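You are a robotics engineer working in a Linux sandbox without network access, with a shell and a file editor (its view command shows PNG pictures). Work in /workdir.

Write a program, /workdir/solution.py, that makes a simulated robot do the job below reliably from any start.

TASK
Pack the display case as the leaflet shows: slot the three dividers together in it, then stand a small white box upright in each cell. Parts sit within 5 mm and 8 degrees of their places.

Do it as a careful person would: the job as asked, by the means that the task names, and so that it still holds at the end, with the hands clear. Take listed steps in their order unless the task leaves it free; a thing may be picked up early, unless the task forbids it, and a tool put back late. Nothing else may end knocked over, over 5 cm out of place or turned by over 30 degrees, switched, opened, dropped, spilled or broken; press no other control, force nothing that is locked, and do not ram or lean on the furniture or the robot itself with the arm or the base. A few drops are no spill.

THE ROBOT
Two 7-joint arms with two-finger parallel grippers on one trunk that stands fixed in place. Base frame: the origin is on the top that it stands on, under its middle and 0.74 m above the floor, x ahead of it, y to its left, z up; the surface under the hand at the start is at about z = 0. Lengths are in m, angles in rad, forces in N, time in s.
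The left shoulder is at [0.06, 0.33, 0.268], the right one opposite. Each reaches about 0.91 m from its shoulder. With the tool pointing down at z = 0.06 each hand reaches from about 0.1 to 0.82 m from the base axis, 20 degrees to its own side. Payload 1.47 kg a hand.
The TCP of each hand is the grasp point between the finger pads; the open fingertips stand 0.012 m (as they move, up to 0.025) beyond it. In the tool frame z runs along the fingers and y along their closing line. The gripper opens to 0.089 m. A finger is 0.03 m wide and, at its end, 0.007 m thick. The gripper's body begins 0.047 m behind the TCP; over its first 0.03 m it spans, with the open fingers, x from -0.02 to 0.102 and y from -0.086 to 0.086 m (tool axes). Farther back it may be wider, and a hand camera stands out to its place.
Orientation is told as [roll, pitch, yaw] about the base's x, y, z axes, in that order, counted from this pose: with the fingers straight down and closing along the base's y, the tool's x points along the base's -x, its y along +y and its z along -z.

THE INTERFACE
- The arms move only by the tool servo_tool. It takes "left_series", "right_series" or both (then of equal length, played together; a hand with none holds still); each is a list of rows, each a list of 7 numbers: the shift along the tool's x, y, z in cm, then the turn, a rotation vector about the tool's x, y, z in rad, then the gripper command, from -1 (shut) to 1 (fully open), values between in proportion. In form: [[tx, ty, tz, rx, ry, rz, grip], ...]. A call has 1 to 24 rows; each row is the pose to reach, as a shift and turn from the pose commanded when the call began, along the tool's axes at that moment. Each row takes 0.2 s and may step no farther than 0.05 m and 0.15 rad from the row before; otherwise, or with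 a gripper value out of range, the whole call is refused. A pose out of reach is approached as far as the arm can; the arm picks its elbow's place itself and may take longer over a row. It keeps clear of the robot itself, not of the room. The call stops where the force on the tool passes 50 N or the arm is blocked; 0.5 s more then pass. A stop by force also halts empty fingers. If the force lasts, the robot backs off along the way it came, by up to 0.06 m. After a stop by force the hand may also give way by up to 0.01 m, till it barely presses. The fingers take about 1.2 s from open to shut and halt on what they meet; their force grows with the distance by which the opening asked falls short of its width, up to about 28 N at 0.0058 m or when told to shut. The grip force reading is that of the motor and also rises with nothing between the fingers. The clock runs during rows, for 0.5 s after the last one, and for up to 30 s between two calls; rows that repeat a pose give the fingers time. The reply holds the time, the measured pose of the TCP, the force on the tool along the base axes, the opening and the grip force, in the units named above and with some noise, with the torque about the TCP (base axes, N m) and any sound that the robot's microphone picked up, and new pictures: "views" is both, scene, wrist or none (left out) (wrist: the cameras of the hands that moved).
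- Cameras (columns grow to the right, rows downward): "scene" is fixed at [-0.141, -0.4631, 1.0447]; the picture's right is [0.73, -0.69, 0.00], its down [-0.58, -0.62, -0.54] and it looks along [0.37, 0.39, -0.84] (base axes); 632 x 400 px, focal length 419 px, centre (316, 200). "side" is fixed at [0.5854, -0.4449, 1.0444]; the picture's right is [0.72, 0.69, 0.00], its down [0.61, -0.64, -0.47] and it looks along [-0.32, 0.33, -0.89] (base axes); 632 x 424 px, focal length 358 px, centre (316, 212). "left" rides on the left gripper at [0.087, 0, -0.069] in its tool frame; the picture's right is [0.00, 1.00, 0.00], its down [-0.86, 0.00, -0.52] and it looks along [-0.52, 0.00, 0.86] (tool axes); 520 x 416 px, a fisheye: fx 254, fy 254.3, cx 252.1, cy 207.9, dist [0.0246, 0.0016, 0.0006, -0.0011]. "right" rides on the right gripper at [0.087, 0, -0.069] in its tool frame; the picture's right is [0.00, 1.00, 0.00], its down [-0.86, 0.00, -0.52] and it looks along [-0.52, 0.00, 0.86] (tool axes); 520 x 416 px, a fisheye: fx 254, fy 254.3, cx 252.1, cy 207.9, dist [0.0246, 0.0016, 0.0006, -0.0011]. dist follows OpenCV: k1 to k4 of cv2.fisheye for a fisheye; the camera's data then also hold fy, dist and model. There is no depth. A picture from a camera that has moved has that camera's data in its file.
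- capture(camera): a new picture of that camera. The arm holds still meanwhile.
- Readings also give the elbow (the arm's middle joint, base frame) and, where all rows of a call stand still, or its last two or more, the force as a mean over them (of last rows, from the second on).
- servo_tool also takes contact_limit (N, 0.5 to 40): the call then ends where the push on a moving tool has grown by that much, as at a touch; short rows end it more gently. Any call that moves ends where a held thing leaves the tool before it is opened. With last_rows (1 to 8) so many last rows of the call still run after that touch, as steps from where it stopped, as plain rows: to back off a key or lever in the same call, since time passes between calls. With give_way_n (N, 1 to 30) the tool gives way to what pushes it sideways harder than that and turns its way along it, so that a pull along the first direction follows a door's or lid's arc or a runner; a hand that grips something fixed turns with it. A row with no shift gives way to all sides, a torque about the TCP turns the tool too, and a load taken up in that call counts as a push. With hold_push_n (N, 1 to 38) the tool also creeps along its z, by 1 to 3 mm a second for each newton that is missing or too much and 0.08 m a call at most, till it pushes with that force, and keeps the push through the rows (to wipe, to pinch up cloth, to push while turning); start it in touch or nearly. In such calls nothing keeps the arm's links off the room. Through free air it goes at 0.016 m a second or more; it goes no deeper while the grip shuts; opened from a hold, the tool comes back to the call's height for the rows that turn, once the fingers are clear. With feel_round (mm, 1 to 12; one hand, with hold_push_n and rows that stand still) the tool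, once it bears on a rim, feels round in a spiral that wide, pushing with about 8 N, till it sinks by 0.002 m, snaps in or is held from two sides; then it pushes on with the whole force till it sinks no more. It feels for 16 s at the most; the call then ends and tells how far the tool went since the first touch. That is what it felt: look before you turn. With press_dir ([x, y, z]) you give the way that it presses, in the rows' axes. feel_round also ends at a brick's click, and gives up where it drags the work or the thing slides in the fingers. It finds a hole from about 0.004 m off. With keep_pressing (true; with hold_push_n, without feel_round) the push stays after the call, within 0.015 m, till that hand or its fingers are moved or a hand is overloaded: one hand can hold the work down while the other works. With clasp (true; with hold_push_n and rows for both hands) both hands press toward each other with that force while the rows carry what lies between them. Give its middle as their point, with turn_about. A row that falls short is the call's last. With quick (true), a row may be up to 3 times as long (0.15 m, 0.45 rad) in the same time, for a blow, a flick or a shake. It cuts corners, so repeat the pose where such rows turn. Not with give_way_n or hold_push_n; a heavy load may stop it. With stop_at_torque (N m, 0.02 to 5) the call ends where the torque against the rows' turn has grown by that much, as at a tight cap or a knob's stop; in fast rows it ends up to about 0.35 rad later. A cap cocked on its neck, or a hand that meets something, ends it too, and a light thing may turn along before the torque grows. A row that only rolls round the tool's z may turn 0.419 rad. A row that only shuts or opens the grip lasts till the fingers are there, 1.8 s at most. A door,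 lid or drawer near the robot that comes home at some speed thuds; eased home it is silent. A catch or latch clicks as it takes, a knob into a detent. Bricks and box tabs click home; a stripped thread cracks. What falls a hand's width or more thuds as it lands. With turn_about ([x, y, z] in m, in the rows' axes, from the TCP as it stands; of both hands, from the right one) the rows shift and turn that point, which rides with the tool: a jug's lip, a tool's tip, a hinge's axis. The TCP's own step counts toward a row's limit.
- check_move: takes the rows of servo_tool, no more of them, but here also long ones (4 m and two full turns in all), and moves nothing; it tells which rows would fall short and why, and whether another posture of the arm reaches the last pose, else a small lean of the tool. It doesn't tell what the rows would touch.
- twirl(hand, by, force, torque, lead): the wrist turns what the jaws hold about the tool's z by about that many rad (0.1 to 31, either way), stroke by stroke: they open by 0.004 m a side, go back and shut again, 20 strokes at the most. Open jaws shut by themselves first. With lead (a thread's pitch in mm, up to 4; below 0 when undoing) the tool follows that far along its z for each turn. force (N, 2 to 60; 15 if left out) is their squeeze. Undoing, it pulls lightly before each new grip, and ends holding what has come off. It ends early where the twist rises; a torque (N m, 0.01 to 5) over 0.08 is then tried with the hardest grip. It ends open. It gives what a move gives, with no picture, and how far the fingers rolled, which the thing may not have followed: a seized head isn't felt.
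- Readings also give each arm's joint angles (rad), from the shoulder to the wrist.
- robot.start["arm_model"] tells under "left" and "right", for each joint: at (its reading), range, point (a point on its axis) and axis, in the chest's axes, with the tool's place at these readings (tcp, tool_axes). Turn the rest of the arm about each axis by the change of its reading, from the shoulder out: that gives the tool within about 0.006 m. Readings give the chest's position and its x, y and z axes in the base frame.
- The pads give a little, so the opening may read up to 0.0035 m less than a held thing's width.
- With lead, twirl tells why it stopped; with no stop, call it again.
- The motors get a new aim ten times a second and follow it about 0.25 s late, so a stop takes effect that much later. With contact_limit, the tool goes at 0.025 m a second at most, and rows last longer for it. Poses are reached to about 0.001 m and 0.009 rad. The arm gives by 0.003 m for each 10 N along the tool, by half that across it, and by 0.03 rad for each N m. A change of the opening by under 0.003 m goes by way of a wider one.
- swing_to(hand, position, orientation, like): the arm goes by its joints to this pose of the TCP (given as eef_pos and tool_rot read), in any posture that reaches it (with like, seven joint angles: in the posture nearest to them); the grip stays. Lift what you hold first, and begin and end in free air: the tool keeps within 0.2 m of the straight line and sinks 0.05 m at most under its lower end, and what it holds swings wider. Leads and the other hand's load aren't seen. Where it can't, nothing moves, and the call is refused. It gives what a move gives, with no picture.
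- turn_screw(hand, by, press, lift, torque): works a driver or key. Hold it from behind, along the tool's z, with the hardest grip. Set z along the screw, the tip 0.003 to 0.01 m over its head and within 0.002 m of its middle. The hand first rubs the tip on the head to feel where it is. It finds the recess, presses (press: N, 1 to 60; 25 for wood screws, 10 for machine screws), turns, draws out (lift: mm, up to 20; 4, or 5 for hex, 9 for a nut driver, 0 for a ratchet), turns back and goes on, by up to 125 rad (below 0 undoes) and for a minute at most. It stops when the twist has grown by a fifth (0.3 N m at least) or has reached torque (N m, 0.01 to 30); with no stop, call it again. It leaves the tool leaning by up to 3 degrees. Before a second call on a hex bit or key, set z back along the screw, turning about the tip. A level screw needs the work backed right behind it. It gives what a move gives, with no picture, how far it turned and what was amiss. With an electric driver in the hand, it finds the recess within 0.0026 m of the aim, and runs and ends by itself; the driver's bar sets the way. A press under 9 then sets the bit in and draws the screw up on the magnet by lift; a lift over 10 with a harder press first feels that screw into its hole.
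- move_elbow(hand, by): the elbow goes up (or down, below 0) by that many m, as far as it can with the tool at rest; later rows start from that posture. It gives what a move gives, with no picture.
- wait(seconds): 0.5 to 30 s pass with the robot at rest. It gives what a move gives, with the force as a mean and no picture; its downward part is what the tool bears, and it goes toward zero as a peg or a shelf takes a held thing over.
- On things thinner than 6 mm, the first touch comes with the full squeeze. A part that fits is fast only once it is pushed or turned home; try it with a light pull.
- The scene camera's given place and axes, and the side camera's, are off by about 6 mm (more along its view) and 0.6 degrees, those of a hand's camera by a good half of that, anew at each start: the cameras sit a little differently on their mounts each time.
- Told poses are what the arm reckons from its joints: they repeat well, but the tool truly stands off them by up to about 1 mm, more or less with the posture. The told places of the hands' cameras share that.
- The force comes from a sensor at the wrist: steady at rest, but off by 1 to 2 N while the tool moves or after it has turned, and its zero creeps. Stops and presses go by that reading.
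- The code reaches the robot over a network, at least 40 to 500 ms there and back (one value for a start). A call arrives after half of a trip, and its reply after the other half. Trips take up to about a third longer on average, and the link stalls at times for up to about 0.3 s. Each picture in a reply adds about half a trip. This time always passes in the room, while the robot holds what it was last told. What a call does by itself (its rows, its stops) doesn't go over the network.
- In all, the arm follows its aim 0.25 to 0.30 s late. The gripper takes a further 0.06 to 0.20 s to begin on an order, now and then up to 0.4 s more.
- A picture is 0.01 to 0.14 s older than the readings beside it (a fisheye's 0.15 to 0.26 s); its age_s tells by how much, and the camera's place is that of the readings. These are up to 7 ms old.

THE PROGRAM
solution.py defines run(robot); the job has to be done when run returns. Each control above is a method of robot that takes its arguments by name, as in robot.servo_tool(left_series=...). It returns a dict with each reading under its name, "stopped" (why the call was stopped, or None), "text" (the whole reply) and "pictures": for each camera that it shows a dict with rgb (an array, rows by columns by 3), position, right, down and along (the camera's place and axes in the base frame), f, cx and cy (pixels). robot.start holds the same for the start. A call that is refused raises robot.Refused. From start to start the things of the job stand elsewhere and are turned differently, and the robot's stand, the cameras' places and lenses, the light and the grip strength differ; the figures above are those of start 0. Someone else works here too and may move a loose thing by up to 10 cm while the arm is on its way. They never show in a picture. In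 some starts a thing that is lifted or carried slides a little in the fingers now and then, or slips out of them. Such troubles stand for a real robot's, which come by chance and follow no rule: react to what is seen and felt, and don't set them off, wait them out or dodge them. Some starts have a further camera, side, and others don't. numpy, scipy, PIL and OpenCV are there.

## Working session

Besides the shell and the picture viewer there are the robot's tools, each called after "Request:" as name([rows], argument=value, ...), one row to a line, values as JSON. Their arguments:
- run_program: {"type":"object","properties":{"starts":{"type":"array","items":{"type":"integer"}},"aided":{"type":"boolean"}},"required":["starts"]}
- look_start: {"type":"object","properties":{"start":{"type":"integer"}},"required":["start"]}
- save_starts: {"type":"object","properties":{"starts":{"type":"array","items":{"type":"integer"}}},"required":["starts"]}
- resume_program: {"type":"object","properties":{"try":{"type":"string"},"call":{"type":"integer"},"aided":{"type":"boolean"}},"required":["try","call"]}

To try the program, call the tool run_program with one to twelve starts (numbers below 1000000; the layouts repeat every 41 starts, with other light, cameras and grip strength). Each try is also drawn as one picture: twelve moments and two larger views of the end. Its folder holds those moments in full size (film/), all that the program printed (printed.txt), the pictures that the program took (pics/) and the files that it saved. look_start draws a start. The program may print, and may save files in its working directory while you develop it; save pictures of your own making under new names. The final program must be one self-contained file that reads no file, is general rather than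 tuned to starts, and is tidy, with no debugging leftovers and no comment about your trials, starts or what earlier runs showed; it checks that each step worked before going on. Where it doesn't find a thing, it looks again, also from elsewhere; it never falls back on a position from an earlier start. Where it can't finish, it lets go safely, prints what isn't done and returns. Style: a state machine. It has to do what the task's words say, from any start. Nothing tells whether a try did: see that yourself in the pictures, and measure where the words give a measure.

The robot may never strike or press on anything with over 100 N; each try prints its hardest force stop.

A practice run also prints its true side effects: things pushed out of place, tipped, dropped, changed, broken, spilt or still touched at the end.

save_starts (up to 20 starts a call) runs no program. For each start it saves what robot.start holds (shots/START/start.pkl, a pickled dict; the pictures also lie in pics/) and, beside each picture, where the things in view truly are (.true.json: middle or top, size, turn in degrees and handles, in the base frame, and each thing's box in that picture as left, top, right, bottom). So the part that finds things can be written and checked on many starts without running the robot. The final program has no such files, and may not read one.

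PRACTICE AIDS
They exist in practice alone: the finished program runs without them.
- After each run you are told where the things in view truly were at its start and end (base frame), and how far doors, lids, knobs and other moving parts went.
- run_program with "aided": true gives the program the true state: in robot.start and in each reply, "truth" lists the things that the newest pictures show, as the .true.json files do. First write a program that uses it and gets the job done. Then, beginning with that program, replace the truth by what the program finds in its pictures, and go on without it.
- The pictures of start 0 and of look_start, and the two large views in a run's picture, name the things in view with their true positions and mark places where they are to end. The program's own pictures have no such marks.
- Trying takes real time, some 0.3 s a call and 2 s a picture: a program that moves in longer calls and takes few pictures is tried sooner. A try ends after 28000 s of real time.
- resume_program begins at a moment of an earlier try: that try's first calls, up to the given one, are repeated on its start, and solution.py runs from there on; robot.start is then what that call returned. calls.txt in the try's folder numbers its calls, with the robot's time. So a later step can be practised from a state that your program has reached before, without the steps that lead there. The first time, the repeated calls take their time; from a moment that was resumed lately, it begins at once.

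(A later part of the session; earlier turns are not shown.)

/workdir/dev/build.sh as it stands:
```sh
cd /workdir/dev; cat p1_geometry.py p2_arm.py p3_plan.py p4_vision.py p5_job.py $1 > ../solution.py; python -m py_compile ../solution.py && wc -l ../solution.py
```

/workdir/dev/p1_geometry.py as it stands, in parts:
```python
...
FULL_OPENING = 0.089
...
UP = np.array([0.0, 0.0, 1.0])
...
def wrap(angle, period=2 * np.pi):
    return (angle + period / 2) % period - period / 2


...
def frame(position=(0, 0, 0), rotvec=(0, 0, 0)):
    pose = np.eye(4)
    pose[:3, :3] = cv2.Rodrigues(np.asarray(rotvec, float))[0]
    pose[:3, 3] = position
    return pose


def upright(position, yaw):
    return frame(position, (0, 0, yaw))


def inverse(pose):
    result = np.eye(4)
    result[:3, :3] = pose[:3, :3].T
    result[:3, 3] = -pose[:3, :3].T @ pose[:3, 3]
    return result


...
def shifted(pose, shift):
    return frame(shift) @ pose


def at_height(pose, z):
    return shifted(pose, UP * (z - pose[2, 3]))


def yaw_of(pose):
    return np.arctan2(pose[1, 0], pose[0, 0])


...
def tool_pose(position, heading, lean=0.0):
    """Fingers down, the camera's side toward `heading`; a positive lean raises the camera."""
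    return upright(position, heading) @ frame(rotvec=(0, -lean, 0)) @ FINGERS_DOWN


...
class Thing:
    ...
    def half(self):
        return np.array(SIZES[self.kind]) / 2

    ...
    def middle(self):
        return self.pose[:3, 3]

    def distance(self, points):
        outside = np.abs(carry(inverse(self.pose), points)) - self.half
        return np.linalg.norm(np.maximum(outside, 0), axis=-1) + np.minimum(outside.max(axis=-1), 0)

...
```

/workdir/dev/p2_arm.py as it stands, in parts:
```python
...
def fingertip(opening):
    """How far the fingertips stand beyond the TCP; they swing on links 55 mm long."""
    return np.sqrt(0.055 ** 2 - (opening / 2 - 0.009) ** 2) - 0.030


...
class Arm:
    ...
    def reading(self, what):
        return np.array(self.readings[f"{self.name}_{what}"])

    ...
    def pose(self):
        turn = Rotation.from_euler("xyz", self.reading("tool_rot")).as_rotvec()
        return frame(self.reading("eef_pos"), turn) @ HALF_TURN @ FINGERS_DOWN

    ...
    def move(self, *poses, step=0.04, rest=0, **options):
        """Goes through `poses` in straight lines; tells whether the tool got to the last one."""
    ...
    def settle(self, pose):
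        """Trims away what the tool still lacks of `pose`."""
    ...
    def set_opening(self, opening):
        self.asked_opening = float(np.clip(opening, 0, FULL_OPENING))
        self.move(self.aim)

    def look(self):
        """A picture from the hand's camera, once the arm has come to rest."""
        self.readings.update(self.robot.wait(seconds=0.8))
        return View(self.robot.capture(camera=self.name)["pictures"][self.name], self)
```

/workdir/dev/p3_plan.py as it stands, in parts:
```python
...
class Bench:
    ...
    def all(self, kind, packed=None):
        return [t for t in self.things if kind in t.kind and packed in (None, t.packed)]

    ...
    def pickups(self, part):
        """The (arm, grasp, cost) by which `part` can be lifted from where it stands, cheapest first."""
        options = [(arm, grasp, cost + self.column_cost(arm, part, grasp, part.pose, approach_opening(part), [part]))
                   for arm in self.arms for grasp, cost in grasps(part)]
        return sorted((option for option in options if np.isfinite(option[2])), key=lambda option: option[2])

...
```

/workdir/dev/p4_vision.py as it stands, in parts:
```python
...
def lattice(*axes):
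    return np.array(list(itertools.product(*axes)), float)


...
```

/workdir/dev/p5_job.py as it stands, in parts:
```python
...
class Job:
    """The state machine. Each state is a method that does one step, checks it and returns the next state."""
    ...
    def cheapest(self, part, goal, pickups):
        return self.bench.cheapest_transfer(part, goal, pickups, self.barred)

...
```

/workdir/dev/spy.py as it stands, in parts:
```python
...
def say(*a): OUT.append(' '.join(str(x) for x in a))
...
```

View /workdir/v/c1.png

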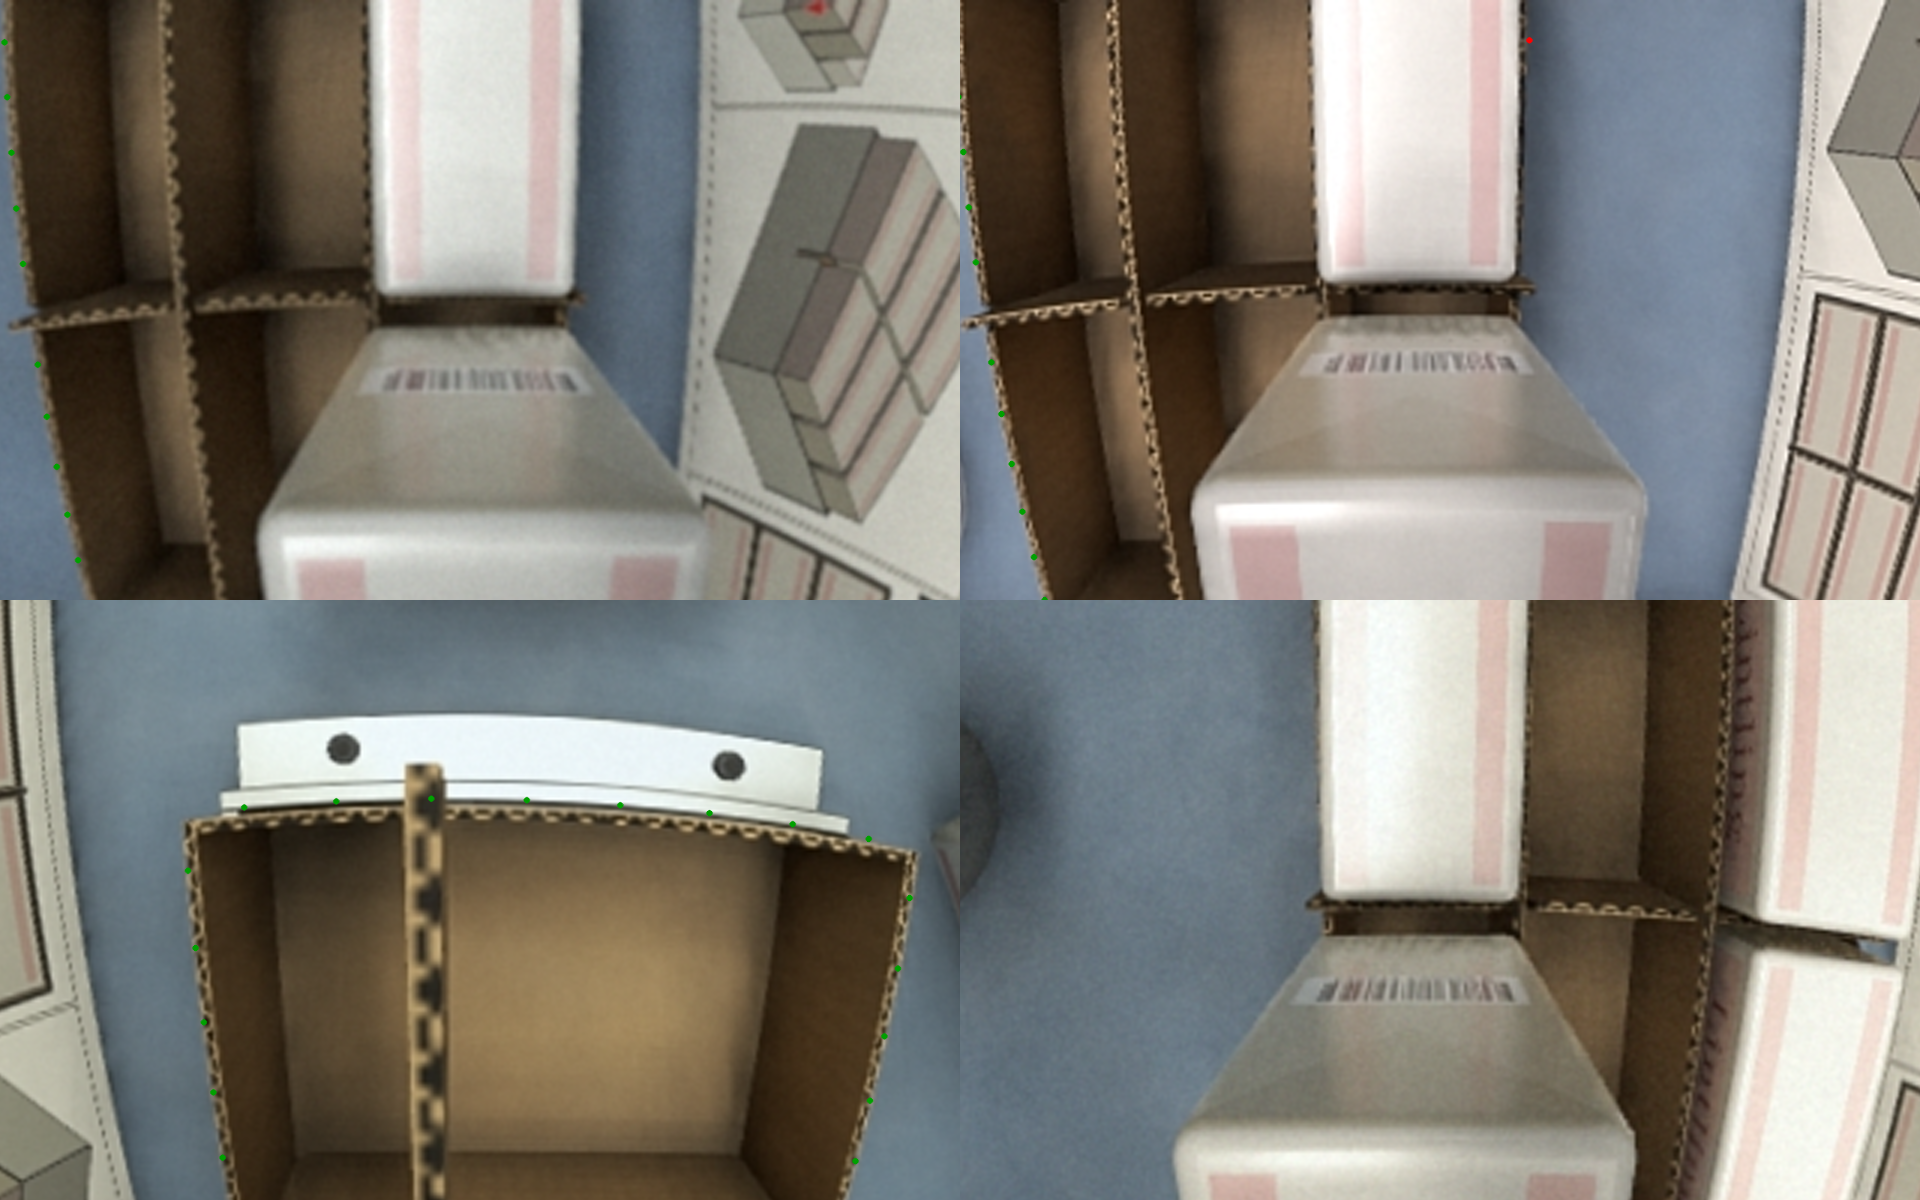

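```bash
cd /workdir/dev; cat > exp2.py <<'E'

def tr(J,kind,p):
    J.arm.look();c=[t for t in CUR['truth'] if kind in t['name'] and 'stand' not in t['name']]
    return min(c,key=lambda t:np.linalg.norm(np.array(t['centre'])[:2]-p[:2])) if c else None
def free_spot(J,part,clear):
    ways=J.bench.pickups(part)
    spots=sorted(lattice(np.arange(.3,.56,.03),np.arange(-.7,.71,.03),[.03]),key=lambda s:-min(.2,min(t.distance(s) for t in J.bench.things if t is not part))+.3*abs(s[0]-.42)+.1*abs(abs(s[1])-.35))
    for s in spots[:20]:
        o=J.cheapest(part,upright((*s[:2],part.half[2]),0),ways)
        if o and o.cost<.6: return o
def lay(J,part):
    J.transfer=free_spot(J,part,.15);J.place=J.places[0];J.transfer.packs=False
    s=J.approach
    while s!=J.set_down: s=s()
    a=J.arm;G=J.transfer.goal
    a.move(shifted(G,.022*UP)@frame(rotvec=(.65 if part.kind=='box' else .3,0,0))@J.hold.grasp);a.set_opening(FULL_OPENING);J.hold=None
    a.move(a.aim@frame((0,0,-.06)));a.move(at_height(G@J.transfer.grasp,.2));J.bench.things.remove(part)
    return G
def exp(J):
    part=J.bench.all('long divider')[0];G=lay(J,part);a=J.arm
    for trial in range(3):
        t=tr(J,'long div',G[:3,3]);say('lies',t['centre'],t['yaw'],t['tilt'])
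        h=np.radians(t['yaw']+(0,2,-2)[trial]);h=yaw_of(a.pose)+wrap(h-yaw_of(a.pose),np.pi)
        sd=(1,-1,1)[trial];tip=fingertip(FULL_OPENING)
        T=tool_pose((*t['centre'][:2],tip),h)@frame(((0,.004,-.004)[trial],0,0));piv=frame((0,sd*.0444,tip))
        def P(push,roll,z): return shifted(T@frame((0,-sd*push,0))@piv@frame(rotvec=(sd*roll,0,0))@inverse(piv),z*UP)
        a.move(P(-.006,.1,.015));a.settle(P(-.006,.1,.015));a.move(P(-.006,.1,-.006),step=.0015,contact_limit=2)
        z=(a.pose@piv)[2,3];say('touch',round(z*1e3,1),a.reading('force'),a.opening);z+=.0004
        a.move(P(-.005,.1,z),P(.008,.1,z),P(.02,0,z),step=.0012);say('pushed',a.reading('force'),(a.pose@piv)[2,3]*1e3,np.degrees(a.reading('tool_rot'))[:2])
        a.move(shifted(a.aim,-.006*UP),step=.001,contact_limit=2);say('down',round((a.pose[2,3]-tip)*1e3,1))
        a.set_opening(0);say('closed',a.opening,a.reading('gripper_force'))
        a.move(shifted(a.aim,.03*UP),step=.005);a.move(shifted(a.aim,.03*UP)@frame(rotvec=(.3,0,0)));t=tr(J,'long div',G[:3,3]);say('LIFTED',a.opening,t['centre'],t['tilt'])
        a.move(shifted(T,.004*UP));a.set_opening(FULL_OPENING);a.move(at_height(T,.2))
    part=min(J.bench.all('box'),key=lambda b:abs(b.middle[0]-.4)+abs(abs(b.middle[1])-.35));G=lay(J,part);a=J.arm
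    t=tr(J,'box',G[:3,3]);say('box lies',t)
    if abs(t['centre'][2]-.025)<.004:
        h=np.radians(t['yaw'])+np.pi/4;h=yaw_of(a.pose)+wrap(h-yaw_of(a.pose),np.pi/2)
        T=tool_pose((*t['centre'][:2],.035),h)@frame((-.0813+.022,0,0))
        a.move(shifted(T,.05*UP));a.look();a.move(T,step=.005,contact_limit=4);a.set_opening(0);say('corner',a.opening,tr(J,'box',G[:3,3]))
        a.move(shifted(T,.05*UP),step=.008);say('LIFTED',a.opening,tr(J,'box',G[:3,3]))
Job.choose=exp
E
sed -i 's/\$1 >/$@ >/' build.sh; sh build.sh spy.py exp2.py
```

```text
1586 ../solution.py
```

Request:
run_program(starts=[41,74,44], aided=true)

```text
start 41: the program crashed; ended at 136 s after 77 calls; force stops 0; side effects: none; picture: runs/014_start41/film.png
truly, at the start (base frame, m): short divider middle [0.191, 0.439, 0.052], turned -96.0 degrees; long divider middle [0.252, 0.433, 0.052], turned -96.0 degrees; long divider middle [0.314, 0.427, 0.052], turned -96.0 degrees; small white box middle [0.408, 0.034, 0.058], turned 77.0 degrees; small white box middle [0.057, -0.206, 0.058], turned 139.0 degrees; small white box middle [0.195, -0.149, 0.058], turned -129.0 degrees; small white box middle [0.331, -0.174, 0.058], turned -156.0 degrees; small white box middle [0.4, 0.186, 0.058], turned -96.0 degrees; small white box middle [0.564, -0.308, 0.058], turned -113.0 degrees; marker pen middle [0.57, -0.47, 0.009], turned -25.0 degrees; leaflet middle [0.581, 0.136, 0.133], turned -90.0 degrees; display case middle [0.235, 0.1, 0.04], turned -90.0 degrees; divider stand middle [0.252, 0.433, 0.015], turned -96.0 degrees
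truly, at the end (base frame, m): short divider middle [0.191, 0.439, 0.052], turned -96.0 degrees; long divider middle [0.252, 0.433, 0.052], turned -96.0 degrees; long divider middle [0.314, 0.427, 0.052], turned -96.0 degrees; small white box middle [0.408, 0.034, 0.058], turned 77.0 degrees; small white box middle [0.057, -0.206, 0.058], turned 139.0 degrees; small white box middle [0.195, -0.149, 0.058], turned -129.0 degrees; small white box middle [0.331, -0.174, 0.058], turned -156.0 degrees; small white box middle [0.4, 0.186, 0.058], turned -96.0 degrees; small white box middle [0.564, -0.308, 0.058], turned -113.0 degrees; display case middle [0.235, 0.1, 0.04], turned -90.0 degrees; leaflet middle [0.581, 0.136, 0.133], turned -90.0 degrees; divider stand middle [0.252, 0.433, 0.015], turned -96.0 degrees
Traceback (most recent call last):
  File "solution.py", line 1542, in run
    CUR['job']=J=Job(Spy(robot));J.run()
                                 ~~~~~^^
  File "solution.py", line 1095, in run
    state = state()
  File "solution.py", line 1565, in exp
    part=J.bench.all('long divider')[0];G=lay(J,part);a=J.arm
                                          ~~~^^^^^^^^
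  File "solution.py", line 1557, in lay
    J.transfer=free_spot(J,part,.15);J.place=J.places[0];J.transfer.packs=False
                                                         ^^^^^^^^^^^^^^^^
AttributeError: 'NoneType' object has no attribute 'packs' and no __dict__ for setting new attributes

start 74: the program crashed; ended at 126 s after 77 calls; force stops 0; side effects: none; picture: runs/014_start74/film.png
truly, at the start (base frame, m): short divider middle [0.157, 0.484, 0.052], turned -66.0 degrees; long divider middle [0.214, 0.508, 0.052], turned -66.0 degrees; long divider middle [0.271, 0.533, 0.052], turned -66.0 degrees; small white box middle [0.184, -0.147, 0.058], turned 79.0 degrees; small white box middle [0.21, -0.305, 0.058], turned -167.0 degrees; small white box middle [0.223, -0.039, 0.058], turned 1.0 degrees; small white box middle [0.361, -0.241, 0.058], turned -93.0 degrees; small white box middle [0.368, -0.106, 0.058], turned 97.0 degrees; small white box middle [0.557, -0.229, 0.058], turned 37.0 degrees; leaflet middle [0.53, 0.122, 0.133], turned -88.0 degrees; display case middle [0.285, 0.15, 0.04], turned -90.0 degrees; divider stand middle [0.214, 0.508, 0.015], turned -66.0 degrees
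truly, at the end (base frame, m): short divider middle [0.157, 0.484, 0.052], turned -66.0 degrees; long divider middle [0.214, 0.508, 0.052], turned -66.0 degrees; long divider middle [0.271, 0.533, 0.052], turned -66.0 degrees; small white box middle [0.184, -0.147, 0.058], turned 79.0 degrees; small white box middle [0.21, -0.305, 0.058], turned -167.0 degrees; small white box middle [0.223, -0.039, 0.058], turned 1.0 degrees; small white box middle [0.361, -0.241, 0.058], turned -93.0 degrees; small white box middle [0.368, -0.106, 0.058], turned 97.0 degrees; small white box middle [0.557, -0.229, 0.058], turned 37.0 degrees; display case middle [0.285, 0.15, 0.04], turned -90.0 degrees; leaflet middle [0.53, 0.122, 0.133], turned -88.0 degrees; divider stand middle [0.214, 0.508, 0.015], turned -66.0 degrees
Traceback (most recent call last):
  File "solution.py", line 1542, in run
    CUR['job']=J=Job(Spy(robot));J.run()
                                 ~~~~~^^
  File "solution.py", line 1095, in run
    state = state()
  File "solution.py", line 1565, in exp
    part=J.bench.all('long divider')[0];G=lay(J,part);a=J.arm
                                          ~~~^^^^^^^^
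  File "solution.py", line 1557, in lay
    J.transfer=free_spot(J,part,.15);J.place=J.places[0];J.transfer.packs=False
                                                         ^^^^^^^^^^^^^^^^
AttributeError: 'NoneType' object has no attribute 'packs' and no __dict__ for setting new attributes

start 44: the program crashed; ended at 292 s after 153 calls; force stops 0; side effects: none; picture: runs/014_start44/film.png
truly, at the start (base frame, m): short divider middle [0.133, 0.1, 0.052], turned -115.0 degrees; long divider middle [0.189, 0.074, 0.052], turned -115.0 degrees; long divider middle [0.246, 0.048, 0.052], turned -115.0 degrees; small white box middle [0.121, -0.182, 0.058], turned -60.0 degrees; small white box middle [0.178, -0.677, 0.058], turned 110.0 degrees; small white box middle [0.211, -0.465, 0.058], turned -76.0 degrees; small white box middle [0.318, -0.644, 0.058], turned -103.0 degrees; small white box middle [0.52, -0.532, 0.058], turned 4.0 degrees; small white box middle [0.52, -0.69, 0.058], turned 89.0 degrees; leaflet middle [0.548, -0.246, 0.133], turned -78.0 degrees; display case middle [0.285, -0.25, 0.04], turned -90.0 degrees; divider stand middle [0.189, 0.074, 0.015], turned -115.0 degrees
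truly, at the end (base frame, m): short divider middle [0.133, 0.1, 0.052], turned -115.0 degrees; long divider middle [0.426, 0.315, 0.002], turned 0.0 degrees; long divider middle [0.245, 0.048, 0.052], turned -115.0 degrees; small white box middle [0.121, -0.182, 0.058], turned -60.0 degrees; small white box middle [0.178, -0.677, 0.058], turned 110.0 degrees; small white box middle [0.211, -0.465, 0.058], turned -76.0 degrees; small white box middle [0.318, -0.644, 0.058], turned -103.0 degrees; small white box middle [0.52, -0.532, 0.058], turned 4.0 degrees; small white box middle [0.52, -0.69, 0.058], turned 89.0 degrees; masking tape middle [0.62, 0.32, 0.013], turned -90.0 degrees; divider stand middle [0.189, 0.074, 0.015], turned -115.0 degrees
Traceback (most recent call last):
  File "solution.py", line 1542, in run
    CUR['job']=J=Job(Spy(robot));J.run()
                                 ~~~~~^^
  File "solution.py", line 1095, in run
    state = state()
  File "solution.py", line 1579, in exp
    part=min(J.bench.all('box'),key=lambda b:abs(b.middle[0]-.4)+abs(abs(b.middle[1])-.35));G=lay(J,part);a=J.arm
                                                                                              ~~~^^^^^^^^
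  File "solution.py", line 1557, in lay
    J.transfer=free_spot(J,part,.15);J.place=J.places[0];J.transfer.packs=False
                                                         ^^^^^^^^^^^^^^^^
AttributeError: 'NoneType' object has no attribute 'packs' and no __dict__ for setting new attributes
```

```bash
cd /workdir/runs; for s in 41 74 44; do tail -n +3 014_start$s/out.txt | grep -v "stop row"| cut -c1-200 | sed "s/'name': 'small white box', //; s/'size'.*0.115],//"; done
```

```text
Traceback (most recent call last):
  File "solution.py", line 1542, in run
    CUR['job']=J=Job(Spy(robot));J.run()
                                 ~~~~~^^
  File "solution.py", line 1095, in run
    state = state()
  File "solution.py", line 1565, in exp
    part=J.bench.all('long divider')[0];G=lay(J,part);a=J.arm
                                          ~~~^^^^^^^^
  File "solution.py", line 1557, in lay
    J.transfer=free_spot(J,part,.15);J.place=J.places[0];J.transfer.packs=False
                                                         ^^^^^^^^^^^^^^^^
AttributeError: 'NoneType' object has no attribute 'packs' and no __dict__ for setting new attributes

real s 119 cpu 35
Traceback (most recent call last):
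  File "solution.py", line 1542, in run
    CUR['job']=J=Job(Spy(robot));J.run()
                                 ~~~~~^^
  File "solution.py", line 1095, in run
    state = state()
  File "solution.py", line 1565, in exp
    part=J.bench.all('long divider')[0];G=lay(J,part);a=J.arm
                                          ~~~^^^^^^^^
  File "solution.py", line 1557, in lay
    J.transfer=free_spot(J,part,.15);J.place=J.places[0];J.transfer.packs=False
                                                         ^^^^^^^^^^^^^^^^
AttributeError: 'NoneType' object has no attribute 'packs' and no __dict__ for setting new attributes

real s 117 cpu 35
lies [0.424, 0.315, 0.002] 0.0 90
touch 0.7 [ 0.1 -0.2  0.3] 0.0888
pushed [ 0.3 -0.3 -0.2] 1.5243262177439179 [0.2 0. ]
down 0.3
closed 0.0881 27.9
LIFTED 0.0881 [0.424, 0.338, 0.061] 107
lies [0.424, 0.315, 0.002] 0.0 90
touch 0.6 [-0.3 -0.1  0.5] 0.0888
pushed [-0.3  0.2  0.1] 0.26927845214480894 [0.3 0.2]
down 0.3
closed 0.0881 28.2
LIFTED 0.0881 [0.426, 0.298, 0.062] 107
lies [0.425, 0.315, 0.002] 2.0 90
touch 0.5 [0.2 0.3 0.8] 0.0888
pushed [ 0.1 -0.4  0.2] 0.9243499690835683 [0.2 0.1]
down 0.3
closed 0.0881 28.1
LIFTED 0.0881 [0.426, 0.338, 0.062] 107
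Traceback (most recent call last):
  File "solution.py", line 1542, in run
    CUR['job']=J=Job(Spy(robot));J.run()
                                 ~~~~~^^
  File "solution.py", line 1095, in run
    state = state()
  File "solution.py", line 1579, in exp
    part=min(J.bench.all('box'),key=lambda b:abs(b.middle[0]-.4)+abs(abs(b.middle[1])-.35));G=lay(J,part);a=J.arm
                                                                                              ~~~^^^^^^^^
  File "solution.py", line 1557, in lay
    J.transfer=free_spot(J,part,.15);J.place=J.places[0];J.transfer.packs=False
                                                         ^^^^^^^^^^^^^^^^
AttributeError: 'NoneType' object has no attribute 'packs' and no __dict__ for setting new attributes

real s 214 cpu 34
```

```bash
cd /workdir/dev; ls -la; wc -l p*.py; cat p1_geometry.py; cat p2_arm.py
```

```text
total 248
drwxr-xr-x  2 agent agent  4096 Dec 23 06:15 .
drwxr-xr-x 10 agent agent  4096 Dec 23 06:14 ..
-rw-r--r--  1 agent agent  6837 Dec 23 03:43 aided.py
-rw-r--r--  1 agent agent  1229 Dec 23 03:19 base0.py
-rw-r--r--  1 agent agent  3296 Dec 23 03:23 base1.py
-rw-r--r--  1 agent agent   161 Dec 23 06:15 build.sh
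-rw-r--r--  1 agent agent  1515 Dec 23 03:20 cam.py
-rw-r--r--  1 agent agent   321 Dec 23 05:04 ed.py
-rw-r--r--  1 agent agent  2918 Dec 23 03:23 exp1.py
-rw-r--r--  1 agent agent  2986 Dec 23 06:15 exp2.py
-rw-r--r--  1 agent agent   829 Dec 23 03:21 kin0.py
-rw-r--r--  1 agent agent  1424 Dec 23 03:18 layouts.py
-rw-r--r--  1 agent agent   330 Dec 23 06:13 logs.py
-rw-r--r--  1 agent agent  1731 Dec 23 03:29 meas.py
-rw-r--r--  1 agent agent   557 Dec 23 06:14 mk_pick.py
-rw-r--r--  1 agent agent   439 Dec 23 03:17 mont.py
-rw-r--r--  1 agent agent  4585 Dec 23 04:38 p1_geometry.py
-rw-r--r--  1 agent agent 10321 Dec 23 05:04 p2_arm.py
-rw-r--r--  1 agent agent  8294 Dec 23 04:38 p3_plan.py
-rw-r--r--  1 agent agent 24268 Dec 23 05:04 p4_vision.py
-rw-r--r--  1 agent agent 20170 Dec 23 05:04 p5_job.py
-rw-r--r--  1 agent agent  1066 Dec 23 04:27 probe.py
-rw-r--r--  1 agent agent  3981 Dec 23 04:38 spy.py
-rw-r--r--  1 agent agent   584 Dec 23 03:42 t2.py
-rw-r--r--  1 agent agent   346 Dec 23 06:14 t_c1.py
-rw-r--r--  1 agent agent  1024 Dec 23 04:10 t_cal.py
-rw-r--r--  1 agent agent  1292 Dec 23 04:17 t_find.py
-rw-r--r--  1 agent agent   972 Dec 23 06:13 t_i1.py
-rw-r--r--  1 agent agent  1248 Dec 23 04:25 t_meas.py
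-rw-r--r--  1 agent agent   313 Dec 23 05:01 t_o1.py
-rw-r--r--  1 agent agent  1073 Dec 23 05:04 t_o10.py
-rw-r--r--  1 agent agent   725 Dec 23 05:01 t_o2.py
-rw-r--r--  1 agent agent   849 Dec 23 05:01 t_o3.py
-rw-r--r--  1 agent agent   699 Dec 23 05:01 t_o4.py
-rw-r--r--  1 agent agent   372 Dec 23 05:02 t_o5.py
-rw-r--r--  1 agent agent   206 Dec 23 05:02 t_o6.py
-rw-r--r--  1 agent agent   711 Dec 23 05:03 t_o7.py
-rw-r--r--  1 agent agent  2569 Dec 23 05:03 t_o8.py
-rw-r--r--  1 agent agent   194 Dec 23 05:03 t_o9.py
-rw-r--r--  1 agent agent   848 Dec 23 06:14 t_p1.py
-rw-r--r--  1 agent agent  2168 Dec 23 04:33 t_plan.py
-rw-r--r--  1 agent agent  1162 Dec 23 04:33 t_probe.py
-rw-r--r--  1 agent agent  1410 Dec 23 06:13 t_r1.py
-rw-r--r--  1 agent agent   327 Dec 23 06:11 t_s1.py
-rw-r--r--  1 agent agent   882 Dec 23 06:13 t_sl.py
-rw-r--r--  1 agent agent   339 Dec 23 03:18 truth.py
-rw-r--r--  1 agent agent  2894 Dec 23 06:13 vt.py
  150 p1_geometry.py
  226 p2_arm.py
  179 p3_plan.py
  482 p4_vision.py
  445 p5_job.py
   18 probe.py
 1500 total
"""Packs the display case: short divider, two long dividers, then six boxes, far row first.

Poses are 4 x 4 matrices in the base frame. A part's own frame lies at its middle, with x along
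its length, y across its thickness and z up.
"""
import copy
import itertools
from dataclasses import dataclass, replace

import cv2
import numpy as np
from scipy import ndimage
from scipy.optimize import least_squares, linear_sum_assignment
from scipy.spatial.transform import Rotation

# ------------------------------------------------------------------------------ sizes (m)

CARD = 0.003
SIZES = {
    "case": (0.247, 0.174, 0.080),
    "short divider": (0.179, CARD, 0.088),
    "long divider": (0.239, CARD, 0.088),
    "stand": (0.239, 0.127, 0.088),     # the three dividers as they wait side by side
    "box": (0.115, 0.050, 0.115),
    "leaflet": (0.420, 0.004, 0.297),
}
PARTS = ("long divider", "short divider", "box")
ROW_PITCH = 0.057           # from one row of cells to the next
COLUMN_PITCH = 0.122
STAND_SLOTS = (("short divider", -0.062), ("long divider", 0.0), ("long divider", 0.062))
STAND_FLOOR = 0.008
LEAFLET_LEAN = 0.49         # rad from upright
BOARD_BEHIND_CASE = 0.455   # from the middle of the case to the bench's back board

FULL_OPENING = 0.089
FINGER_WIDTH = 0.030
WRIST_LENGTH = 0.247        # from the TCP back to the level of the wrist's pitch joint
WRIST_OFFSET = 0.076        # from the tool's axis to that joint
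CAMERA_PLACE = np.array([0.087, 0.0, -0.069])

# ------------------------------------------------------------------------------ geometry

UP = np.array([0.0, 0.0, 1.0])
FINGERS_DOWN = np.diag([1.0, -1.0, -1.0, 1.0])


def wrap(angle, period=2 * np.pi):
    return (angle + period / 2) % period - period / 2


def unit(vector):
    return vector / np.maximum(np.linalg.norm(vector, axis=-1, keepdims=True), 1e-12)


def frame(position=(0, 0, 0), rotvec=(0, 0, 0)):
    pose = np.eye(4)
    pose[:3, :3] = cv2.Rodrigues(np.asarray(rotvec, float))[0]
    pose[:3, 3] = position
    return pose


def upright(position, yaw):
    return frame(position, (0, 0, yaw))


def inverse(pose):
    result = np.eye(4)
    result[:3, :3] = pose[:3, :3].T
    result[:3, 3] = -pose[:3, :3].T @ pose[:3, 3]
    return result


def carry(pose, points):
    """Points given in the frame `pose`, told in that frame's parent."""
    return np.asarray(points, float) @ pose[:3, :3].T + pose[:3, 3]


def shifted(pose, shift):
    return frame(shift) @ pose


def at_height(pose, z):
    return shifted(pose, UP * (z - pose[2, 3]))


def yaw_of(pose):
    return np.arctan2(pose[1, 0], pose[0, 0])


def tilt_of(pose):
    return np.arccos(np.clip(pose[2, 2], -1, 1))


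def rotvec_of(pose):
    return Rotation.from_matrix(pose[:3, :3]).as_rotvec()


def apart(a, b):
    """Distance and angle between two poses."""
    step = inverse(a) @ b
    return np.linalg.norm(step[:3, 3]), np.linalg.norm(rotvec_of(step))


def between(a, b, share):
    step = inverse(a) @ b
    return a @ frame(step[:3, 3] * share, rotvec_of(step) * share)


def tool_pose(position, heading, lean=0.0):
    """Fingers down, the camera's side toward `heading`; a positive lean raises the camera."""
    return upright(position, heading) @ frame(rotvec=(0, -lean, 0)) @ FINGERS_DOWN


def camera_pose(picture):
    return np.r_[np.transpose([picture[key] for key in ("right", "down", "along", "position")]), [(0, 0, 0, 1)]]


HALF_TURN = upright((0, 0, 0), np.pi)


@dataclass(eq=False)
class Thing:
    kind: str
    pose: np.ndarray
    packed: bool = False

    @property
    def half(self):
        return np.array(SIZES[self.kind]) / 2

    @property
    def middle(self):
        return self.pose[:3, 3]

    def distance(self, points):
        outside = np.abs(carry(inverse(self.pose), points)) - self.half
        return np.linalg.norm(np.maximum(outside, 0), axis=-1) + np.minimum(outside.max(axis=-1), 0)

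    def hides(self, points, eye):
        """Whether the thing stands between `eye` and each of the points."""
        start = carry(inverse(self.pose), eye)
        rays = carry(inverse(self.pose), points) - start + 1e-9
        crossings = np.array([(side * (self.half + 0.0005) - start) / rays for side in (-1, 1)])
        enters, leaves = crossings.min(axis=0).max(axis=-1), crossings.max(axis=0).min(axis=-1)
        return (enters < leaves) & (enters < 0.98) & (leaves > 0)

    def skin(self):
        """Points spread over the thing, in its own frame."""
        return np.array(list(itertools.product(np.linspace(-1, 1, 7), (-1, 1), (-1, 0, 1)))) * self.half


# ------------------------------------------------------------------------------ the arms

SWING_HEIGHT = 0.37


class Setback(Exception):
    """A step did not turn out as planned."""


def fingertip(opening):
    """How far the fingertips stand beyond the TCP; they swing on links 55 mm long."""
    return np.sqrt(0.055 ** 2 - (opening / 2 - 0.009) ** 2) - 0.030


def hand_balls(opening):
    """Balls (x, y, z, radius) in the tool frame that enclose the gripper, its camera and the wrist."""
    tip = fingertip(opening)
    balls = [(0.087, 0, -0.069, 0.022), (0.055, 0, -0.105, 0.02), (-0.05, 0, -0.11, 0.03),
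             (0, 0, -0.09, 0.045), (0, 0, -0.135, 0.05), (0, 0, -0.19, 0.048), (0, 0, -0.25, 0.055)]
    for side in (-1, 1):
        pad = opening / 2 + 0.004
        balls += [(x, side * pad, tip - z, 0.004) for x in (-0.011, 0, 0.011) for z in (0.004, 0.018, 0.032)]
        balls += [(0, side * (pad + 0.011), tip - 0.052, 0.015), (0, side * (pad + 0.018), tip - 0.072, 0.02)]
    return np.array(balls)


def placed_balls(pose, balls):
    return np.c_[carry(pose, balls[:, :3]), balls[:, 3]]


class Arm:
    """One arm: its readings, its kinematics and its moves in base-frame poses."""

    def __init__(self, robot, name, readings):
        self.robot, self.name, self.readings = robot, name, readings
        model = robot.start["arm_model"][name]
        chest = np.array(robot.start["chest position"])
        self.rest = np.array(model["at"])
        self.limits = np.array(model["range"])
        self.points = np.array(model["point"]) + chest
        self.axes = unit(np.array(model["axis"]))
        self.rest_tool = frame(model["tcp"] + chest)
        self.rest_tool[:3, :3] = np.transpose(model["tool_axes"])
        self.shoulder = self.points[0]
        self.side = np.sign(self.shoulder[1])
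        self.aim = self.pose
        self.asked_opening = FULL_OPENING
        self.camera_mount = inverse(self.pose) @ camera_pose(robot.start["pictures"][name])
        self.camera_error = np.zeros(7)     # shift, turn and relative error of the focal length
        self.parking = self.outward(2.15, 0.45, 0.42)
        self.parked_balls = self.link_balls(self.elbow_up(self.parking))

    def reading(self, what):
        return np.array(self.readings[f"{self.name}_{what}"])

    @property
    def pose(self):
        turn = Rotation.from_euler("xyz", self.reading("tool_rot")).as_rotvec()
        return frame(self.reading("eef_pos"), turn) @ HALF_TURN @ FINGERS_DOWN

    @property
    def joints(self):
        return self.reading("joint angles")

    @property
    def opening(self):
        return float(self.reading("width"))

    def grips(self, part):
        thickness = 2 * part.half[1]
        return max(0.001, thickness - 0.0045) < self.opening < thickness + 0.002

    # kinematics

    def links(self, joints):
        """How each link is displaced from its place in the arm model."""
        pose, result = np.eye(4), []
        for point, axis, angle in zip(self.points, self.axes, joints - self.rest):
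            turn = frame(rotvec=axis * angle)
            turn[:3, 3] = point - turn[:3, :3] @ point
            pose = pose @ turn
            result.append(pose)
        return np.array(result)

    def skeleton(self, joints):
        """The joints' points and axes, and the tool's pose."""
        links = self.links(joints)
        points = np.einsum("nij,nj->ni", links[:, :3, :3], self.points) + links[:, :3, 3]
        axes = np.einsum("nij,nj->ni", links[:, :3, :3], self.axes)
        return points, axes, links[-1] @ self.rest_tool

    def solve(self, pose, joints):
        """Joint angles near `joints` that put the tool at `pose`, or None."""
        for _ in range(60):
            points, axes, tool = self.skeleton(joints)
            error = np.r_[pose[:3, 3] - tool[:3, 3], 0.3 * rotvec_of(pose @ inverse(tool))]
            if np.linalg.norm(error) < 1e-3:
                return joints
            jacobian = np.r_[np.cross(axes, tool[:3, 3] - points).T, 0.3 * axes.T]
            for _ in range(2):
                step = jacobian.T @ np.linalg.solve(jacobian @ jacobian.T + 1e-4 * np.eye(6), error)
                at_limit = np.where(step > 0, joints >= self.limits[:, 1], joints <= self.limits[:, 0])
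                jacobian = jacobian * ~at_limit
            joints = np.clip(joints + step / max(1.0, np.abs(step).max() / 0.25), *self.limits.T)
        return None

    def azimuth(self, position):
        return np.arctan2(position[1] - self.shoulder[1], position[0] - self.shoulder[0])

    def outward(self, angle, radius, z, lean=0.0):
        """The pose at `radius` from the arm's column, by `angle` to its own side, with the camera outside."""
        heading = self.side * angle
        return tool_pose((*(self.shoulder[:2] + radius * np.array([np.cos(heading), np.sin(heading)])), z), heading, lean)

    def span_and_roll(self, pose):
        """With the elbow up: the distance from shoulder to wrist, and the camera's turn from outward."""
        reach = pose[:3, 3] - WRIST_LENGTH * pose[:3, 2] - self.shoulder
        x, y, z = reach @ pose[:3, :3]
        return np.hypot(np.hypot(x, y) - WRIST_OFFSET, z), np.arctan2(y, x)

    def strain(self, pose):
        """0 for an easy pose, growing toward the limits of the arm, infinite beyond them."""
        span, roll = self.span_and_roll(pose)
        shares = np.array([(span - 0.57) / 0.068, (0.19 - span) / 0.062, (abs(roll) - 2.0) / 0.8])
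        return np.inf if shares.max() > 1 else np.sum(np.maximum(shares, 0) ** 2)

    def elbow_up(self, pose):
        """The joint angles for `pose` with the elbow high."""
        _, roll = self.span_and_roll(pose)
        azimuth = self.azimuth(pose[:3, 3] - WRIST_LENGTH * pose[:3, 2])
        return self.solve(pose, np.array([-self.side * azimuth, -0.2, 0, 2.1, 0, 1.24, self.side * roll]))

    def link_balls(self, joints):
        """Balls that enclose the column, the upper arm and the forearm; the first three never move."""
        points, axes, _ = self.skeleton(joints)
        axes = -self.side * axes
        shoulder, upper, elbow, wrist = points[1], points[2], points[3], points[5]
        along = unit(upper - shoulder)
        back = axes[4] * np.sign(axes[4] @ (elbow - wrist))
        balls = [(*shoulder[:2], z, 0.05) for z in (0.05, 0.11, 0.17)]
        balls += [(*(shoulder + along * s), 0.055) for s in (0, 0.13, 0.2)]
        balls += [(*(shoulder + along * s + axes[1] * 0.075), 0.055) for s in (0, 0.06, 0.12)]
        balls += [(*elbow, 0.06), (*(elbow - axes[3] * 0.07), 0.055)]
        balls += [(*(wrist + back * 0.27 - axes[3] * 0.04), 0.055)]
        balls += [(*(wrist + back * s), 0.05) for s in (0, 0.13, 0.2)]
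        balls += [(*(wrist + back * s - axes[5] * 0.05), 0.045) for s in (0, 0.07)]
        return np.array(balls)

    def balls(self):
        return np.r_[self.link_balls(self.joints), placed_balls(self.pose, hand_balls(self.opening))]

    # moves

    def rows(self, poses):
        grip = 2 * self.asked_opening / FULL_OPENING - 1
        rows, turn = [], np.zeros(3)
        for pose in poses:
            step = inverse(self.aim) @ pose
            short = rotvec_of(step)
            turn = min(short, short - 2 * np.pi * unit(short), key=lambda option: np.linalg.norm(option - turn))
            rows.append(np.r_[100 * step[:3, 3], turn, grip].tolist())
        return {f"{self.name}_series": rows}

    def note(self, reply, aim):
        """Takes in a reply; tells whether the tool got to `aim`."""
        self.readings.update(reply)
        distance, angle = apart(aim, self.pose)
        arrived = not reply["stopped"] and distance < 0.005 and angle < 0.04
        self.aim = between(self.pose, aim, 0.7) if arrived else self.pose
        return arrived

    def move(self, *poses, step=0.04, rest=0, **options):
        """Goes through `poses` in straight lines; tells whether the tool got to the last one."""
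        path, previous = [], self.aim
        for pose in poses:
            distance, angle = apart(previous, pose)
            count = max(1, int(np.ceil(max(distance / step, angle / min(0.13, 5 * step)))))
            path += [between(previous, pose, (k + 1) / count) for k in range(count)]
            previous = pose
        path += [previous] * rest
        for first in range(0, len(path), 24):
            part = path[first:first + 24]
            if not self.note(self.robot.servo_tool(**self.rows(part), **options), part[-1]):
                return False
        return True

    def settle(self, pose):
        """Trims away what the tool still lacks of `pose`."""
        for _ in range(3):
            distance, angle = apart(self.pose, pose)
            if distance < 0.0005 and angle < 0.004:
                return
            self.aim = self.pose
            self.move(pose, step=0.01, rest=1)

    def can_follow(self, poses):
        if len(poses) > 24:
            poses = poses[:2] + [poses[round(k)] for k in np.linspace(2, len(poses) - 2, 21)] + poses[-1:]
        return "fall short" not in self.robot.check_move(**self.rows(poses))["text"]

    def may_swing(self, pose):
        """Whether the pose is high and near enough for a swing, whose way is not known exactly."""
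        return pose[2, 3] > SWING_HEIGHT and np.linalg.norm(pose[:2, 3] - self.shoulder[:2]) < 0.46

    def swing(self, pose):
        """Goes to `pose` by the joints, ending with the elbow up."""
        angles = Rotation.from_matrix((pose @ FINGERS_DOWN @ HALF_TURN)[:3, :3]).as_euler("xyz")
        joints = self.elbow_up(pose)
        if joints is None:
            return False
        try:
            reply = self.robot.swing_to(hand=self.name, position=pose[:3, 3].tolist(),
                                        orientation=angles.tolist(), like=joints.tolist())
        except self.robot.Refused:
            return False
        return self.note(reply, pose)

    def set_opening(self, opening):
        self.asked_opening = float(np.clip(opening, 0, FULL_OPENING))
        self.move(self.aim)

    def look(self):
        """A picture from the hand's camera, once the arm has come to rest."""
        self.readings.update(self.robot.wait(seconds=0.8))
        return View(self.robot.capture(camera=self.name)["pictures"][self.name], self)
```

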